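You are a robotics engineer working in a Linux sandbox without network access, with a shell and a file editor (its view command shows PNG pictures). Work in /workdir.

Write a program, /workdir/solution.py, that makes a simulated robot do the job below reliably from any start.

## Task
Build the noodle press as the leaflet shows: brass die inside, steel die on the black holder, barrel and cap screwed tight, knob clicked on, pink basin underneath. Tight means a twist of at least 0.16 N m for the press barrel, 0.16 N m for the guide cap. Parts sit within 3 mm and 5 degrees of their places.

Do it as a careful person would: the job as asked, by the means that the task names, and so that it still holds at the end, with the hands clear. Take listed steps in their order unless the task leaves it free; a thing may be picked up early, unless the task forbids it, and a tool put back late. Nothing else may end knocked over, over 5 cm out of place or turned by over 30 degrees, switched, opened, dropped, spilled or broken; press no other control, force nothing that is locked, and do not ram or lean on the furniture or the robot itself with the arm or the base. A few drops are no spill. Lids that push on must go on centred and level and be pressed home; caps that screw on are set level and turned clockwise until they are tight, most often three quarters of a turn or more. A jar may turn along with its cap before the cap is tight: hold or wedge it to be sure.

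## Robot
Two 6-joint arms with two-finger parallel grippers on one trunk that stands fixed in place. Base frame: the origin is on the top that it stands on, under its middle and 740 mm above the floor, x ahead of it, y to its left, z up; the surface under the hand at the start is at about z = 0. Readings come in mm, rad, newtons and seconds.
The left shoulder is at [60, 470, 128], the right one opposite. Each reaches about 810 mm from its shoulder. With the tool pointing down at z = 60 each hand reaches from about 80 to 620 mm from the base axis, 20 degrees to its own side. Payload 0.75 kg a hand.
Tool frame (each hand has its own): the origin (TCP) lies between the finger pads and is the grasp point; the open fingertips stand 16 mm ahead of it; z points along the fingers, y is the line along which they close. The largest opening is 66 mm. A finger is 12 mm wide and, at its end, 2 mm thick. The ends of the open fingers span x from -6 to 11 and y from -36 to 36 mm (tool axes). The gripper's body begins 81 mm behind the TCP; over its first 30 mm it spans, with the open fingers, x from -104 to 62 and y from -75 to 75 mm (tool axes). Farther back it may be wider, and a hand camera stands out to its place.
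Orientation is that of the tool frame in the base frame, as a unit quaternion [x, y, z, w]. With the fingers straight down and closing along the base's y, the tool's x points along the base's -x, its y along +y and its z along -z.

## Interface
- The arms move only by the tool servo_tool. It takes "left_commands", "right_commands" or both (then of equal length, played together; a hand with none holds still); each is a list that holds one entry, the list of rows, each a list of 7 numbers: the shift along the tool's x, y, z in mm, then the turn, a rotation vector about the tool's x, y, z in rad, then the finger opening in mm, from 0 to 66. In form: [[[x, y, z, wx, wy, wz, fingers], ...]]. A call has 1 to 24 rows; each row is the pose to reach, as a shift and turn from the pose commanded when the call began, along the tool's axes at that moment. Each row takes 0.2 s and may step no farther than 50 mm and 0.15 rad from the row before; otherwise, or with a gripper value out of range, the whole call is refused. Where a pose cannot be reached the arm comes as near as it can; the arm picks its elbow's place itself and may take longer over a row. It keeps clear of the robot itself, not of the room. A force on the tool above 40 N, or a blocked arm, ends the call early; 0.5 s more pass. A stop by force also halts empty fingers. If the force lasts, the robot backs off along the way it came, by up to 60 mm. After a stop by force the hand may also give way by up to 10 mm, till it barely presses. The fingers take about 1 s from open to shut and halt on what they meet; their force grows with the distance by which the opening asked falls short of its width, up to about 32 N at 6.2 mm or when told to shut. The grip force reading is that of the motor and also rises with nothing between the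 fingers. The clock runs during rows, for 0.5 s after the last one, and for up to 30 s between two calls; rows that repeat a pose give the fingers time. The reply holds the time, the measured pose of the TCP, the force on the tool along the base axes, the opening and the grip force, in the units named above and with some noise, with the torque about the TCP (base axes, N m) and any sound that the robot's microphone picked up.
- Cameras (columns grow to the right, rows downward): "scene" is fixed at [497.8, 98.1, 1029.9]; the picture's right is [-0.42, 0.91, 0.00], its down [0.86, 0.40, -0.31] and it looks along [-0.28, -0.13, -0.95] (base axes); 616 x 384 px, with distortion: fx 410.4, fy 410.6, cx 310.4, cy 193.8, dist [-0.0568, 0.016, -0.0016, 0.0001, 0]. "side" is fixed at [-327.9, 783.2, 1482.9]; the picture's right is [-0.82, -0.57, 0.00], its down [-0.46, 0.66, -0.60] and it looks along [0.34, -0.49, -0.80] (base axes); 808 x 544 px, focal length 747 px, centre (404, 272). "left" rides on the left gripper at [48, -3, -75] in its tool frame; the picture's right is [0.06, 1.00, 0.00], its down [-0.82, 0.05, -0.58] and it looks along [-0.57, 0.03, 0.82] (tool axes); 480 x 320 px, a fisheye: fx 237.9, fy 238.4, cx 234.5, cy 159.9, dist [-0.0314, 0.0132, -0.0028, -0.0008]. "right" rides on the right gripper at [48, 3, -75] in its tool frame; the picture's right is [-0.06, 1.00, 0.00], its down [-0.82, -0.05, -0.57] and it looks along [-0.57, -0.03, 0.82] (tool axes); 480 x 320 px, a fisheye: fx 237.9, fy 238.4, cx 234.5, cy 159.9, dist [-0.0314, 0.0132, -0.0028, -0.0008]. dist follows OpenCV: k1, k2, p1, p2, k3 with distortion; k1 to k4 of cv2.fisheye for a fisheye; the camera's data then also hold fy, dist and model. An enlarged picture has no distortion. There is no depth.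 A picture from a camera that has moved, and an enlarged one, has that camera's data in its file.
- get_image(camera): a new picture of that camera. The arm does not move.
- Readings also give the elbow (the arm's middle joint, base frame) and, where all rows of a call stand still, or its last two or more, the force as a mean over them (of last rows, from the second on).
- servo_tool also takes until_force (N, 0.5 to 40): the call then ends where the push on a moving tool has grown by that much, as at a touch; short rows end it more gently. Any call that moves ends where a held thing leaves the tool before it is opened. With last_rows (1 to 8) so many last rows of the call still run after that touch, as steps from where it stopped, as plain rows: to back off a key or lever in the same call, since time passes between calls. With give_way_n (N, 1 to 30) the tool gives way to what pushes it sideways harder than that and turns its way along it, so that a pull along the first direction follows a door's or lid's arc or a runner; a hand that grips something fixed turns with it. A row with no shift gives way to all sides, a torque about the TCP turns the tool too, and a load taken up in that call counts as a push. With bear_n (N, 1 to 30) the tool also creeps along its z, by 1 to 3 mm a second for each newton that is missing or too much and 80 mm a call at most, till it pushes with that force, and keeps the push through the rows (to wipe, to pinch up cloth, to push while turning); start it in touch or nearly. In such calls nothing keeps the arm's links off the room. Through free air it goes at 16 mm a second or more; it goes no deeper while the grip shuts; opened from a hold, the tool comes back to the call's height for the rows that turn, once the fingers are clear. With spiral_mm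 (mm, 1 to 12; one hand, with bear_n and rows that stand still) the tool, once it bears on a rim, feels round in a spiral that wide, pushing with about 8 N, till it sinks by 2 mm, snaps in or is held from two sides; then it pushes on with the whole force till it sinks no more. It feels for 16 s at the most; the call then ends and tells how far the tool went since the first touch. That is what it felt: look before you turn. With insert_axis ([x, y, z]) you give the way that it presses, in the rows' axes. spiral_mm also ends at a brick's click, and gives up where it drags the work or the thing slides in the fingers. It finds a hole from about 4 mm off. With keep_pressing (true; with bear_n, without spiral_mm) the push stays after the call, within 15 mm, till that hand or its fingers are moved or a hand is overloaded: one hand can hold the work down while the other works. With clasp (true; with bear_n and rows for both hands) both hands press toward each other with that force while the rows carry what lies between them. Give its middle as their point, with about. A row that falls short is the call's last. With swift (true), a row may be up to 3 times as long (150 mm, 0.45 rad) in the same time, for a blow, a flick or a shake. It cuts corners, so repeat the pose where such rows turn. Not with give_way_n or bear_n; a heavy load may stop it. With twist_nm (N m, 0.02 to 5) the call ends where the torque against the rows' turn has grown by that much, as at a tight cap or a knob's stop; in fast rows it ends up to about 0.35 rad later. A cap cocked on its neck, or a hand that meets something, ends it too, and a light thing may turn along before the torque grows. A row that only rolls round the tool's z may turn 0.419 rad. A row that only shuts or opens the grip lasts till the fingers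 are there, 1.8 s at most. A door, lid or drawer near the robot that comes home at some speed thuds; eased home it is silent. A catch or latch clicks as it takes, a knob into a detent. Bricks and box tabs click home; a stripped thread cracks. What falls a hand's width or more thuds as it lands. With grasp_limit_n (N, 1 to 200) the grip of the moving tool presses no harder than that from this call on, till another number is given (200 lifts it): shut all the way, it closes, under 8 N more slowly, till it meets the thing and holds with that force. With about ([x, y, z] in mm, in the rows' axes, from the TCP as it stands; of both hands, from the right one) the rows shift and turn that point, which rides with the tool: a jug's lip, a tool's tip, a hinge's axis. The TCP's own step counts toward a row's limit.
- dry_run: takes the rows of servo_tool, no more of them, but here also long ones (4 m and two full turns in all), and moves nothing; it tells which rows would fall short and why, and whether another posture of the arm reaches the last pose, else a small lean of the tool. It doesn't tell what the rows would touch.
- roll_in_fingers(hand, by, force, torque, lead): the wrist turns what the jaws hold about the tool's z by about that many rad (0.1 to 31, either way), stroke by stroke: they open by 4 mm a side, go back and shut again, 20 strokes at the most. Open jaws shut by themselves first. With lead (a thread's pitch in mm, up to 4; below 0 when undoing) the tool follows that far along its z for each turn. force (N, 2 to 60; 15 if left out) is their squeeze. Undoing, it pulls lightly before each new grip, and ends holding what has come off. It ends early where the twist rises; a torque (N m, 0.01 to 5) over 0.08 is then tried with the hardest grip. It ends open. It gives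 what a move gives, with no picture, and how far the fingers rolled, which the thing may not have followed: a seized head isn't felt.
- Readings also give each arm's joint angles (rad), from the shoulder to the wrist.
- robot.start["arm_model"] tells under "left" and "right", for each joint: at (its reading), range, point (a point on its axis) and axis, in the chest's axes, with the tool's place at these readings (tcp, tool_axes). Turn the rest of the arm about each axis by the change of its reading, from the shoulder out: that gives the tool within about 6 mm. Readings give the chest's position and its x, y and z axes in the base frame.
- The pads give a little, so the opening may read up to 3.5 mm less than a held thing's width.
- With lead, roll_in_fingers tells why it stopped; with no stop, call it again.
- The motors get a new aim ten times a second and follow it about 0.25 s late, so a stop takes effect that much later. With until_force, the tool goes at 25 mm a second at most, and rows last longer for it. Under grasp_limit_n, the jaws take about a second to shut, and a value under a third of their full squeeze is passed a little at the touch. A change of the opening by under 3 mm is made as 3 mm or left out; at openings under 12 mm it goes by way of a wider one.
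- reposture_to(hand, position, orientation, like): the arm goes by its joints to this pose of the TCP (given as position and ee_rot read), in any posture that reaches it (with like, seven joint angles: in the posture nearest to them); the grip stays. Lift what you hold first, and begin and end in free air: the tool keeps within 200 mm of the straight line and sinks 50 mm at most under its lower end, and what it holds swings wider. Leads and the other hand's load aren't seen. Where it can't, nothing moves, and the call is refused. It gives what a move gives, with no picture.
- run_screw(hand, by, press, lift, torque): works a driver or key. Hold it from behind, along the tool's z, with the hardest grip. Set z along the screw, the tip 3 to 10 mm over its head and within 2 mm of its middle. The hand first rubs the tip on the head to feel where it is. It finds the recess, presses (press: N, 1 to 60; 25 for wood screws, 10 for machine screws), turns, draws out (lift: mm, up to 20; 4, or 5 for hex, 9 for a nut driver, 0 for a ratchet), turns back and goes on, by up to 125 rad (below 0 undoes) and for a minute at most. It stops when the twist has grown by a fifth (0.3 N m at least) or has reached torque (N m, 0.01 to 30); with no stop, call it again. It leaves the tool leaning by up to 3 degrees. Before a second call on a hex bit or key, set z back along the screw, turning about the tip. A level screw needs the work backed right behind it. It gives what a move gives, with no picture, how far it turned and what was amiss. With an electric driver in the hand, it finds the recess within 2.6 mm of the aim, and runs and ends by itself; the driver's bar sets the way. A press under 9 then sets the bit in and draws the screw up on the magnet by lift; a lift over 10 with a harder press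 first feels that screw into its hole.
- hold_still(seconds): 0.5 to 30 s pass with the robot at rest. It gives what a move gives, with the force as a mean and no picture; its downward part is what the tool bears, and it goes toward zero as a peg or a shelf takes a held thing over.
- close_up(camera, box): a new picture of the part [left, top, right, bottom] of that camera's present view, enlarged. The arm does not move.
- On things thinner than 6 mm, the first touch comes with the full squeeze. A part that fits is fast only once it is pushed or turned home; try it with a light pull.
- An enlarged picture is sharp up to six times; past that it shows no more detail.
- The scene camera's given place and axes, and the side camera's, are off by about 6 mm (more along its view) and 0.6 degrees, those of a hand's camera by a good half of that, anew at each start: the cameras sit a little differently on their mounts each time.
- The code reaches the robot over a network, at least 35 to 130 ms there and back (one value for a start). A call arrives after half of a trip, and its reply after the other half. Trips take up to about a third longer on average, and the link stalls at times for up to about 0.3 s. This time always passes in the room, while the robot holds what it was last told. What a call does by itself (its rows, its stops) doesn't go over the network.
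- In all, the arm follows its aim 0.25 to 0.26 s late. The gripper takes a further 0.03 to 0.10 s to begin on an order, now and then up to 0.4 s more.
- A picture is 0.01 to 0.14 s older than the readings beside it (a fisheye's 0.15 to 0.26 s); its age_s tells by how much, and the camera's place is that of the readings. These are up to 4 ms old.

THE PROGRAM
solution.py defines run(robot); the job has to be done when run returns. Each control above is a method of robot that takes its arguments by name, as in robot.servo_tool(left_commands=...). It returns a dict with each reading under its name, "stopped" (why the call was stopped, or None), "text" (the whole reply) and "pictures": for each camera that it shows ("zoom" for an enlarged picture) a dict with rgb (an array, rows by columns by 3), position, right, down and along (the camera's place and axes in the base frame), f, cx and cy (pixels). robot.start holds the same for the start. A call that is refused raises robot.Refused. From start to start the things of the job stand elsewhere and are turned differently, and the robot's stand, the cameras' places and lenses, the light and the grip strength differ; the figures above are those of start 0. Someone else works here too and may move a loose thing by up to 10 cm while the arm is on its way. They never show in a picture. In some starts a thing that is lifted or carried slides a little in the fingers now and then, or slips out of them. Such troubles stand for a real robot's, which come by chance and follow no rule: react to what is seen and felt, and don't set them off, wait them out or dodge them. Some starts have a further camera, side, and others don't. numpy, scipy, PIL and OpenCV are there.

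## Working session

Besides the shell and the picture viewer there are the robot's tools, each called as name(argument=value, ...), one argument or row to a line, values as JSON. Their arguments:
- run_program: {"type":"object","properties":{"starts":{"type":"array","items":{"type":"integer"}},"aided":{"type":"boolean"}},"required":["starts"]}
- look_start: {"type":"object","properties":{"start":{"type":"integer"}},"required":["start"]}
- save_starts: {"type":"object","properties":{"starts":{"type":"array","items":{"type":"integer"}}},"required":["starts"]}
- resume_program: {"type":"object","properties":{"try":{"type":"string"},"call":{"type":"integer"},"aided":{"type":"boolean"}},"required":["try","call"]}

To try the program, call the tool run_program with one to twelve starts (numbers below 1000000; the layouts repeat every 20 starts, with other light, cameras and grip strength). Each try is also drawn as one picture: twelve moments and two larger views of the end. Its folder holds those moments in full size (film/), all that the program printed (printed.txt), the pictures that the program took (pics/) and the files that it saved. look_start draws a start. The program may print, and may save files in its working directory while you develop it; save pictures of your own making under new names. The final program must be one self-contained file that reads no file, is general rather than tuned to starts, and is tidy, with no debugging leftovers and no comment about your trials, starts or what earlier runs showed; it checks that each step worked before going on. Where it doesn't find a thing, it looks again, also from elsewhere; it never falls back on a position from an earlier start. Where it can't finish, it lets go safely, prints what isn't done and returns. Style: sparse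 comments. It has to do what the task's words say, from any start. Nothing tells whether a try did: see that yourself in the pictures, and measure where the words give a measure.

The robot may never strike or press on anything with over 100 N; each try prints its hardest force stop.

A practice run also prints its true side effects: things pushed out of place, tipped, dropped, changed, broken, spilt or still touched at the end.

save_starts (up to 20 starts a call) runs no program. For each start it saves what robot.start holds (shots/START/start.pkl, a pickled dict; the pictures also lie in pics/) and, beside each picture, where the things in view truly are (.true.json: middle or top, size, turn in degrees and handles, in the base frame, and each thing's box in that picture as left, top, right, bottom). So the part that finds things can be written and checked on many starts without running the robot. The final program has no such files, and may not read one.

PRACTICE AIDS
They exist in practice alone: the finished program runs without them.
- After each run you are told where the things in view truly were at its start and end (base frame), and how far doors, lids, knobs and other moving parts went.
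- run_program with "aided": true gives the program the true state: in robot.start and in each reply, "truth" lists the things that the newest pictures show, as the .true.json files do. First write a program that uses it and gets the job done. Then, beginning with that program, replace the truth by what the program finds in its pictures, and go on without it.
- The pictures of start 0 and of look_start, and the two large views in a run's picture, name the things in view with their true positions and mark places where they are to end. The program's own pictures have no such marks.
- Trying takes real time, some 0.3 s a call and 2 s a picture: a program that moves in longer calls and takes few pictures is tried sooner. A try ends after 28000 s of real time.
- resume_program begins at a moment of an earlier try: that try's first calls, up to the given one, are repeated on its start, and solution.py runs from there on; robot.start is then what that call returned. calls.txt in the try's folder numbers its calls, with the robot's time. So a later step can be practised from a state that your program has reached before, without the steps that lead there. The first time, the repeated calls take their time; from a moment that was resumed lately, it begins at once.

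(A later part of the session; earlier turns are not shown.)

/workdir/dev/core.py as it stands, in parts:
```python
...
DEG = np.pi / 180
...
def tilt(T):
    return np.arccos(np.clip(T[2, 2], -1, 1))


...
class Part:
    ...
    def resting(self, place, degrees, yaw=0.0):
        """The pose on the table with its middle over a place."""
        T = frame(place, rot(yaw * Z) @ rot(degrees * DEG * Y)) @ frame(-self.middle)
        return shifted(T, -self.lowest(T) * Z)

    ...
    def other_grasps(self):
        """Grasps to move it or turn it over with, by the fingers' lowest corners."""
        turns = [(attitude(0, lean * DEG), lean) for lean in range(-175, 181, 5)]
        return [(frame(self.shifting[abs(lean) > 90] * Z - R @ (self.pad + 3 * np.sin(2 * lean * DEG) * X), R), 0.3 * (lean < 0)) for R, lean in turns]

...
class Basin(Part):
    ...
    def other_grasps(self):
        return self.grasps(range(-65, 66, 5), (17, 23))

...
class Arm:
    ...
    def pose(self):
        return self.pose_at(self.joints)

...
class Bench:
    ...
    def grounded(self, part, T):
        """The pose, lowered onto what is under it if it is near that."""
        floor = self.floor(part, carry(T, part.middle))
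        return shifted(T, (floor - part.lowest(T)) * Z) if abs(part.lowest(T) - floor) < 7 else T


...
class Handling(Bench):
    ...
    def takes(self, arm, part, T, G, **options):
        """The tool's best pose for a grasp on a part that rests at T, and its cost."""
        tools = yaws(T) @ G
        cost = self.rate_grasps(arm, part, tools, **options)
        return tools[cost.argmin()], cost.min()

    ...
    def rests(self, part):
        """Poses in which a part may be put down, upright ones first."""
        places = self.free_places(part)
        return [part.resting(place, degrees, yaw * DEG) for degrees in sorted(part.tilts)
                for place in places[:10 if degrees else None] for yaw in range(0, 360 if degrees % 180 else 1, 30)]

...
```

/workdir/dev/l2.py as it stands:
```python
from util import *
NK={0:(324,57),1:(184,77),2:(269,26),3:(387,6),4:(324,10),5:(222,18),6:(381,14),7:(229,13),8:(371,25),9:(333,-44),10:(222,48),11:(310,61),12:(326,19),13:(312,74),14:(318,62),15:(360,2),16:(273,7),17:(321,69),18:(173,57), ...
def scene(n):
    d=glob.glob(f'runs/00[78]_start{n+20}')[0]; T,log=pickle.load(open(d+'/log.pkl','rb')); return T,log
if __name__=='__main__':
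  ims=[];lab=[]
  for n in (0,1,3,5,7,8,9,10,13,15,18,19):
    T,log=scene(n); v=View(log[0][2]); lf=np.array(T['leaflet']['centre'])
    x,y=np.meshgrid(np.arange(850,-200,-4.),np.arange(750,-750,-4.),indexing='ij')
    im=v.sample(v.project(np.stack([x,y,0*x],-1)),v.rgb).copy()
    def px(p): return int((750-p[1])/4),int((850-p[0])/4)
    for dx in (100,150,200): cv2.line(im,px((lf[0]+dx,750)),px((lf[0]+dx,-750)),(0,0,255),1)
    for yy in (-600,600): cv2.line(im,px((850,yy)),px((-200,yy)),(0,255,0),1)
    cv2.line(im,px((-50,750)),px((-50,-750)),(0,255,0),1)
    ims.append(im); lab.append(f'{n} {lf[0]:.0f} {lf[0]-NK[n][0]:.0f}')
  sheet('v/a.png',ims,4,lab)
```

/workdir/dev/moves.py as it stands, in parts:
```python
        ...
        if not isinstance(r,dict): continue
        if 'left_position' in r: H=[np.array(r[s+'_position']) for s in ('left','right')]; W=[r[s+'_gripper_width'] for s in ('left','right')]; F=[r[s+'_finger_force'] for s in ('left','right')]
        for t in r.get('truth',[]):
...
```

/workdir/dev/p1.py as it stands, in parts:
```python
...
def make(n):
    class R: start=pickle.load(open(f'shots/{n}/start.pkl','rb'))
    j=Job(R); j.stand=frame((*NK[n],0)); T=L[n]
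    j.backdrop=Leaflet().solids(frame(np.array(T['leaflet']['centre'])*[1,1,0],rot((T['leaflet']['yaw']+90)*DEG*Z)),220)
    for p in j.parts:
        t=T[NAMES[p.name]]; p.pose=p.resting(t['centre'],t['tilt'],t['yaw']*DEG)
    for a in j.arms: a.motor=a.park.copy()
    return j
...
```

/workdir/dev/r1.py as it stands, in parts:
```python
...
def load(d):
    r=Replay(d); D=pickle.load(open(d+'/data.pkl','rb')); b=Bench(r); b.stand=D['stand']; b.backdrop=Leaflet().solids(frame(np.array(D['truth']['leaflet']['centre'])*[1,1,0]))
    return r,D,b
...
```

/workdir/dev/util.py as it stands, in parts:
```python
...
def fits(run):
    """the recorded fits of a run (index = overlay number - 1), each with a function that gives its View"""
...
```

View /workdir/v/a.png

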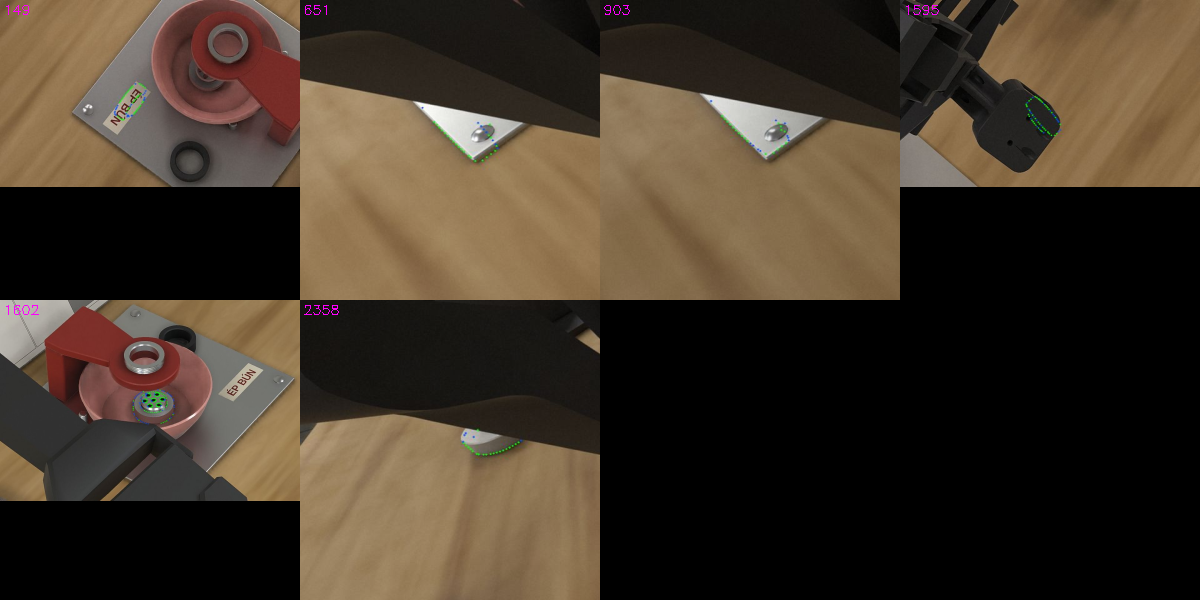

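```bash
cd /workdir && cat > dev/tr.py <<'E'
# tr.py RUN name : where a thing truly was over the calls (aided runs)
import pickle,sys,numpy as np
C=pickle.load(open(f'/workdir/runs/{sys.argv[1]}/calls.pkl','rb')); last=None
for n,(k,kw,r) in enumerate(C):
    if isinstance(r,dict):
        for t in r.get('truth',[]):
            if sys.argv[2] in t['name'] and (last is None or np.linalg.norm(np.subtract(t['centre'],last))>4):
                last=t['centre']; print(n,last,t['tilt'],'L',r.get('left_position'),'R',r.get('right_position'))
E
python dev/tr.py 055_start339 barrel; cat > /tmp/t.py <<'E'
import sys; sys.path.insert(0,'dev')
from p1 import *
j=make(19); b=j.parts[0]; b.pose=b.resting((238,244,0),0); b.searched=True
p=j.parts[1]; p.vain_searches=2; p.pose=j.grounded(p,fits('055_start339')[920]['pose']); print(p.pose, tilt(p.pose)/DEG)
print([(a.side,round(180-tilt(p.pose@G)/DEG)) for G,_ in p.other_grasps() for a in j.arms if np.isfinite(j.takes(a,p,p.pose,G)[1])])
print([tilt(T).round(2) for T in j.rests(p)][::12])
E
python /tmp/t.py
```

```text
0 [465.0, 286.0, 27.0] 93 L [345.4, 74.1, 247.7] R [303.4, -180.9, 249.8]
160 [469.0, 448.0, 28.0] 93 L [541.3, 417.7, 95.4] R [298.3, -440.8, 301.1]
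[[  0.68  -0.74  -0.   240.51]
 [  0.74   0.68  -0.01 260.8 ]
 [  0.01   0.01   1.     4.15]
 [  0.     0.     0.     1.  ]] 0.6894528004779266
[('left', 14), ('left', 9), ('left', 4), ('left', 1), ('left', 6), ('left', 11), ('left', 16), ('left', 21), ('left', 26)]
[np.float64(0.0), np.float64(0.0), np.float64(0.0), np.float64(1.57), np.float64(1.57), np.float64(1.57), np.float64(1.57), np.float64(1.57), np.float64(1.57), np.float64(1.57), np.float64(1.57), np.float64(1.57), np.float64(1.57), np.float64(3.14)]
```

```bash
cd /workdir && python - <<'E'
import pickle,numpy as np
C=pickle.load(open('/workdir/runs/055_start339/calls.pkl','rb'))
for n in range(131,166):
    k,kw,r=C[n]
    b=[t['centre'] for t in r.get('truth',[]) if 'barrel' in t['name']]
    if k!='close_up' or b: print(n,k,kw.get('camera',''),r['t'],'L',r['left_position'],'R',r['right_position'],b)
E
grep -E "recognise steel die 180 0.76" runs/055_start339/log.txt; cat > /tmp/t.py <<'E'
import sys; sys.path.insert(0,'dev')
from p1 import *
j=make(19); b=j.parts[0]; b.pose=b.resting((238,244,0),0); b.searched=True
p=j.parts[1]; p.vain_searches=2; p.pose=j.grounded(p,fits('055_start339')[919]['pose']); print(p.pose, tilt(p.pose)/DEG)
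print([(a.side,round(180-tilt(p.pose@G)/DEG)) for G,_ in p.other_grasps() for a in j.arms if np.isfinite(j.takes(a,p,p.pose,G)[1])])
E
python /tmp/t.py
```

```text
467 recognise steel die 180 0.76 [240.44 260.78  12.59] #920
467 recognise steel die 180 0.76 [240.45 260.76  12.57] #922
[[ -0.86   0.51  -0.01 240.51]
 [  0.51   0.86   0.02 260.64]
 [  0.02   0.01  -1.    19.4 ]
 [  0.     0.     0.     1.  ]] 178.8551760134125
[]Traceback (most recent call last):
  File "<stdin>", line 6, in <module>
KeyError: 't'
```

```bash
cd /workdir && python - <<'E'
import pickle,numpy as np
C=pickle.load(open('/workdir/runs/055_start339/calls.pkl','rb'))
for n in range(131,166):
    k,kw,r=C[n]
    b=[t['centre'] for t in r.get('truth',[]) if 'barrel' in t['name']]
    if k!='close_up' or b: print(n,k,kw.get('camera',''),r.get('t'),r.get('left_position'),r.get('right_position'),b)
E
```

```text
131 get_image scene None None None [[465.0, 286.0, 27.0]]
132 get_image scene None None None [[465.0, 286.0, 27.0]]
133 get_image right None None None [[465.0, 286.0, 27.0]]
134 close_up right None None None [[465.0, 286.0, 27.0]]
135 close_up right None None None [[465.0, 286.0, 27.0]]
136 servo_tool  173.7 [298.6, 457.3, 294.7] [313.0, -424.1, 297.5] [[465.0, 286.0, 27.0]]
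137 servo_tool  175.3 [299.0, 457.3, 294.6] [297.6, -441.1, 299.6] [[465.0, 286.0, 27.0]]
138 get_image scene None None None [[465.0, 286.0, 27.0]]
139 close_up scene None None None [[465.0, 286.0, 27.0]]
140 close_up scene None None None [[465.0, 286.0, 27.0]]
141 close_up scene None None None [[465.0, 286.0, 27.0]]
142 close_up scene None None None [[465.0, 286.0, 27.0]]
143 close_up scene None None None [[465.0, 286.0, 27.0]]
144 close_up scene None None None [[465.0, 286.0, 27.0]]
145 close_up scene None None None [[465.0, 286.0, 27.0]]
146 get_image side None None None [[465.0, 286.0, 27.0]]
147 close_up side None None None [[465.0, 286.0, 27.0]]
148 close_up side None None None [[465.0, 286.0, 27.0]]
149 close_up side None None None [[465.0, 286.0, 27.0]]
150 close_up side None None None [[465.0, 286.0, 27.0]]
151 close_up side None None None [[465.0, 286.0, 27.0]]
152 close_up side None None None [[465.0, 286.0, 27.0]]
153 servo_tool  188.9 [299.0, 457.5, 294.6] [241.6, -72.6, 124.1] [[465.0, 286.0, 27.0]]
154 get_image right None None None [[465.0, 286.0, 27.0]]
155 close_up right None None None [[465.0, 286.0, 27.0]]
156 servo_tool  196.7 [299.0, 457.5, 294.5] [298.4, -440.7, 301.3] [[465.0, 286.0, 27.0]]
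157 servo_tool  201.3 [254.7, 101.3, 160.5] [298.4, -440.8, 301.2] [[465.0, 286.0, 27.0]]
158 get_image left None None None [[465.0, 286.0, 27.0]]
159 close_up left None None None [[465.0, 286.0, 27.0]]
160 servo_tool  208.5 [541.3, 417.7, 95.4] [298.3, -440.8, 301.1] [[469.0, 448.0, 28.0]]
161 get_image left None None None [[469.0, 448.0, 28.0]]
162 close_up left None None None [[469.0, 448.0, 28.0]]
163 servo_tool  216.5 [226.1, 51.1, 115.1] [298.2, -440.8, 301.1] [[469.0, 448.0, 28.0]]
164 servo_tool  217.3 [226.1, 50.5, 115.3] [298.2, -440.8, 301.1] [[469.0, 448.0, 28.0]]
165 get_image left None None None [[469.0, 448.0, 28.0]]
```

```bash
cd /workdir && wc -l src/*.py && cat dev/build.sh dev/final.sh dev/x15.py
```

```text
   135 src/a_geom.py
   317 src/b_view.py
    85 src/c_models.py
   234 src/c_parts.py
   389 src/d_arm.py
   345 src/e_bench.py
   570 src/f_job.py
  2075 total
#!/bin/sh
# build.sh [extra dev files]: concatenates src into solution.py, with the dev hooks
cd /workdir; (cat src/*.py; echo; echo "def note(*a, **k): pass") > dev/core.py; cat src/*.py "$@" dev/hooks.py > solution.py
#!/bin/sh
# final.sh: src without the dev lines -> solution.py
cd /workdir; cat src/*.py | grep -v -E '^\s*note\(' > solution.py; python -m pyflakes solution.py 2>/dev/null; python -c "import ast;ast.parse(open('solution.py').read())"; grep -n -E "note\(|truth|DEV|NAMES" solution.py; wc -l solution.py

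# dev only: drops parts over the basin's opening
_mount = Job.mount
def _spill(self, arm, part):
    r = np.random.default_rng(int(DEV["robot"].start["pictures"]["scene"]["rgb"].sum()) + len(part.name))
    if part.name in SPILL and not getattr(part, "spoilt", False):
        part.spoilt = True
        for _ in range(30):
            place = self.stand[:3, 3] + r.uniform(52, 66) * heading(r.uniform(1.3, 5.0))
            T = frame(place + (r.uniform(100, 125) if part.seat[2] < 100 else r.uniform(190, 215)) * Z)
            if distance(self.fixtures(), carry(T, part.balls()[:, :3])).min() < 6: continue
            tool, cost = self.takes(arm, part, T, inv(arm.holding), spare=0)
            if np.isfinite(cost):
                arm.go(arm.joints_for(tool), self.solids(arm))
                arm.held = None; arm.grip(66); DEV["robot"].hold_still(seconds=2)
                part.last, part.pose = carry(T, part.middle), None
                for cam in ("scene", arm.side):
                    t = [t for t in DEV["robot"].get_image(camera=cam).get("truth", []) if t["name"] == NAMES[part.name]]
                    if t: print("fell", (np.array(t[0]["centre"]) - self.stand[:3, 3]).round(), t[0]["tilt"]); break
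                raise Trouble(f"spilt {part.name}")
    _mount(self, arm, part)
Job.mount = _spill
SPILL = ("steel die", "brass die", "cap", "knob")
```

```bash
cd /workdir && cat src/c_parts.py
```

```text
# ---------------------------------------------------------------- parts

class Part:
    """A turned part: z runs along its axis from the middle of its foot.

    pieces: convex profiles with their creases. patch: height, inner and outer radius of its colour.
    tilts: how it may rest on the table. across: its width at the height hold, where the tool's
    point pad takes it, leaning by steepest at most when setting it on. seat: its foot in the stand's frame. gates: heights over the seat where
    it has to pass a tight place. play, slack: how far aside and how high it may seem when seated."""
    holes, hole, tone, tight, fast = (), 0, ANY, None, True
    play, slack = 4.0, 2.5
    best_lean, steepest, lean_cost = 10, 60, 1 / 30

    def __init__(self):
        self.profile = np.vstack([profile for profile, _ in self.pieces])
        self.radius, self.height = self.profile.max(0)
        self.middle, self.size = self.height / 2 * Z, max(1.2 * self.radius, 0.6 * self.height)
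        self.opening, self.anchor = min(66, self.across + 24), self.middle
        self.purchase = self.height - self.hold + TIP[2] - self.pad[2]
        self.pose = self.first = self.last = None
        self.mounted, self.vain_searches, self.turns = False, 0, 0.0

    @property
    def done(self):
        return self.mounted and self.fast

    def fills(self, width):
        return -5 < width - self.across < 4

    def outline(self, eye):
        return np.vstack([lathe(profile, eye, creases, self.tone) for profile, creases in self.pieces])

    def marks(self, eye):
        return self.bores(self.height) if eye[2] > self.height else []

    def bores(self, z):
        return [ring(p + z * Z, self.hole, ANY, int(6 + self.hole * (2 + self.hole))) for p in self.holes]

    def edges(self, eye):
        grazing = abs(unit(eye - self.middle)[2]) < 0.25
        return np.vstack([self.outline(eye), *([] if grazing else self.marks(eye))])

    def solids(self, T):
        return [turned_solid(T, profile) for profile, _ in self.pieces]

    def balls(self, n=12):
        """Small balls (x, y, z, radius) along the part's rims."""
        return np.array([[*(r - 2) * heading(a)[:2], np.clip(z, 2, self.height - 2), 2] for profile, _ in self.pieces
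                         for r, z in (profile[0], max(profile), profile[-1]) for a in np.arange(n) * 2 * np.pi / n])

    def exposed(self, view, T, others):
        """How much of the part a view shows."""
        P = carry(T, self.outline(carry(inv(T), view.eye))[::3, :3])
        return (view.inside(view.project(P)) & ~hidden([*others, *view.fingers], P, view.eye, -2)).mean()

    def lowest(self, T):
        return T[2, 3] + (self.profile[:, 1] * T[2, 2] - self.profile[:, 0] * np.sin(tilt(T))).min()

    def resting(self, place, degrees, yaw=0.0):
        """The pose on the table with its middle over a place."""
        T = frame(place, rot(yaw * Z) @ rot(degrees * DEG * Y)) @ frame(-self.middle)
        return shifted(T, -self.lowest(T) * Z)

    def rested(self, T):
        """The pose without the tilt that the camera's errors give it."""
        off = min((tilt(T) - degrees * DEG for degrees in self.tilts), key=abs)
        return turned(T, off * unit(np.cross(T[:3, 2], Z)), carry(T, self.hold * Z)) if abs(off) < 0.06 else T

    def sits(self, T):
        """Whether a pose, taken from its seat, is that of a seated part."""
        x, y, z = carry(T, self.hold * Z)
        return np.hypot(x, y) < self.play and -7 < z - self.hold < self.slack and tilt(T) < 4 * DEG

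    def locate(self, view, T, spread, reach, others, axes=np.eye(3)):
        prior = T
        plain = Outline(self) if len(self.holes) > 1 else self
        T = slide(view, plain, T, others, reach)[0] if reach else T
        T = fit([view], plain, T, spread, [5, 3, 1.7], others, axes, prior).pose
        marks = self.marks(carry(inv(T), view.eye))
        if len(marks) > 1:
            E = np.vstack(marks)
            rims = np.array([E[:, :3] + d * E[:, 6:9] for d in (-0.5, 0.5)])
            turns = [frame(R=rot(a * Z)) for a in np.arange(0, 60, 2) * DEG]
            turn = max(turns, key=lambda U: contrast(np.subtract(*view.sample(view.project(carry(T @ U, rims)))), ANY).mean())
            T = T @ turn
            prior = prior @ frame(R=rot(rotvec(inv(prior) @ T) * Z))
        return fit([view], self, T, spread, [1.7, 1, 0.6], others, axes, prior)

    def grasp(self, lean, height=None):
        """The tool's pose in the part's frame."""
        R = attitude(0, lean * DEG)
        return frame(((height or self.hold) + 3 * abs(np.sin(lean * DEG))) * Z - R @ self.pad, R)

    def grasps(self):
        """Grasps to set it on with, and how much each is to be avoided: leaning far forward, the camera loses the stand."""
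        leans = range(-self.steepest, self.steepest + 1, 5)
        return [(self.grasp(lean), self.lean_cost * abs(lean - self.best_lean) + (lean > 45)) for lean in leans]

    def other_grasps(self):
        """Grasps to move it or turn it over with, by the fingers' lowest corners."""
        turns = [(attitude(0, lean * DEG), lean) for lean in range(-175, 181, 5)]
        return [(frame(self.shifting[abs(lean) > 90] * Z - R @ (self.pad + 3 * np.sin(2 * lean * DEG) * X), R), 0.3 * (lean < 0)) for R, lean in turns]

    def ways_in(self):
        """Places of the foot, from the seat, that lead to it."""
        return [[(self.gates[0] + 15) * Z, 0 * Z]]

    def ways_out(self, foot):
        """Places that lead clear of the press from a place of the foot; none if it is clear."""
        return [self.ways_in()[0][:1]] if np.hypot(*foot[:2]) < 20 else []


class Outline:
    def __init__(self, part):
        self.edges, self.solids, self.middle = part.outline, part.solids, part.middle


def circle_of(n, r, start=0.0):
    return [r * heading(start + 2 * np.pi * i / n) for i in range(n)]


class Die(Part):
    pieces = ([(20.2, 15), (21, 14.2), (21, 4.6)], ()), ([(13.9, 4.6), (13.9, 1.2), (12.5, 0)], ())
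    patch, tilts, mass = (12, 15, 27), (0, 180, 90), 0.1
    across, hold, shifting, pad, gates = 42, 9, (9.5, 8), np.array([4, 0, 14.0]), (5,)

    def marks(self, eye):
        return super().marks(eye) if eye[2] > 0 else self.bores(0)


class BrassDie(Die):
    name, colour, tone = "brass die", "brass", WARM
    holes, hole = [0 * X, *circle_of(6, 5.5), *circle_of(12, 11, 15 * DEG)], 1.07
    seat = NECK - 5 * Z


class SteelDie(Die):
    name, colour = "steel die", "steel"
    holes, hole = [0 * X, *circle_of(6, 9.1)], 2.6
    seat = HOLDER - 5 * Z


class Barrel(Part):
    name, colour = "barrel", "steel"
    pieces = ([(24.7, 85), (24.7, 18.8)], (0,)), ([(24.7, 18.8), (28.6, 16.9), (28.6, 0)], (0, 1, 2))
    patch, tilts, mass = (32, 18, 55), (93, 0, 180), 0.3
    across, hold, shifting, pad = 50, 50, (45, 40), np.array([2, 0, 4.0])
    best_lean, steepest, lean_cost = 40, 110, 1 / 150
    seat, gates, play, slack = 92 * Z, (11,), 5, 4
    tight, turning, fast = 85.7, 60, False

    def marks(self, eye):
        return [ring(85 * Z, 22.8)] if eye[2] > 85 else [ring(0 * Z, 22)] if eye[2] < 0 else []


class Plunger(Part):
    name, colour = "plunger", "steel"
    pieces = (([(3.6, 125), (5, 123.4), (5, 109)], ()), ([(6, 109), (6, 14.5)], (0,)),
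              ([(20.8, 14.5), (21.3, 14), (21.3, 0.5), (20.8, 0)], ()))
    patch, tilts, mass = (11, 15, 30), (0, 98), 0.2
    across, hold, shifting, pad = 12, 90, (42, 42), np.array([2, 0, 5.0])
    best_lean, steepest, lean_cost = 10, 100, 1 / 60
    seat, gates, play, slack = 103 * Z, (68,), 6, 12

    def __init__(self):
        super().__init__()
        self.anchor = 7 * Z


class Cap(Part):
    name, colour, tone = "cap", "brass", WARM
    pieces = ([(27.9, 21), (29, 18), (29, 2), (28.5, 0)], (0, 3)),
    holes, hole = [0 * X], 6.95
    patch, tilts, mass = (16, 23, 36), (0, 180, 90), 0.15
    across, hold, shifting, pad = 57, 10, (11, 10), np.array([3, 0, 10.0])
    best_lean = 20
    seat, gates, slack = 163 * Z, (65, 8), 3
    tight, turning, fast = 157, 12, False

    def marks(self, eye):
        return super().marks(eye) if eye[2] > 0 else [ring(0 * Z, 25.8)]


class Knob(Part):
    name, colour = "knob", "walnut"
    pieces = (([(14.2, 36), (19.7, 34.5), (22.1, 32.6), (23, 30.3), (23, 21.8), (21.6, 19.3), (13, 14)], ()),
              ([(13, 14), (13, 0)], ()))
    patch, tilts, mass = (27, 17, 32), (0, 180, 90, 65), 0.03
    across, hold, shifting, pad = 46, 26, (26, 24), np.array([3, 0, 8.0])
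    best_lean = 20
    seat, gates, play, slack, fast = 212 * Z, (16,), 4.5, 5, False


class Basin(Part):
    name, colour = "basin", "pink"
    pieces = ([(70, 46.5), (63.5, 25.4), (48.5, 0.5)], (0,)),
    patch, tilts, mass = (35, 55, 80), (0,), 0.06
    across, hold, pad = 3, 35, np.array([3, 0, 5.0])
    seat, gates, play = 4 * Z, (3,), 2.2
    searched = False

    def solids(self, T):
        """Its inside is out of bounds, unless a part is sought there."""
        outer, inner = turned_solid(T, self.profile), turned_solid(T, [(69.5, 200), (69.5, 46.5), (63, 25.4), (51, 5)])
        return [(lambda P: np.maximum(outer(P), -inner(P))) if self.searched else outer]

    def marks(self, eye):
        inner = ring(46.5 * Z, 67.7, -BRIGHT, 160)
        return [inner[facing(inner, eye)]] if eye[2] > self.height else []

    def locate(self, view, T, spread, reach, others, axes=np.eye(3)):
        """The rim's inner edge is often faint: it only serves to tell the outer one from it."""
        T = super().locate(view, T, spread, reach, others, axes).pose
        return fit([view], Outline(self), T, spread, [0.6], others, axes)

    def grasps(self, leans=range(-30, 41, 10), slants=(17,)):
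        """The fingers straddle the wall."""
        turns = [(rot(-slant * DEG * X) @ attitude(yaw, lean * DEG), abs(lean) / 40 + (slant - 17) / 8)
                 for yaw in (0, np.pi) for lean in leans for slant in slants]
        return [(frame((0, 65, self.hold) - R @ self.pad, R), dislike) for R, dislike in turns]

    def other_grasps(self):
        return self.grasps(range(-65, 66, 5), (17, 23))

    def ways_in(self):
        low = np.array([-16, 0, 10])
        return [[low + 110 * heading(a) + 85 * Z, low + 110 * heading(a), low, 0 * Z] for a in (95 * DEG, 135 * DEG, 180 * DEG)]

    def ways_out(self, foot):
        low = np.array([min(foot[0], -16) if abs(foot[1]) < 20 else foot[0], foot[1], 10])
        outside = [120 * heading(a) + 10 * Z for a in np.arange(100, 251, 15) * DEG]
        return [[low, P, P + 70 * Z] for P in outside] if np.hypot(*foot[:2]) < 115 and foot[2] < 35 else []
```

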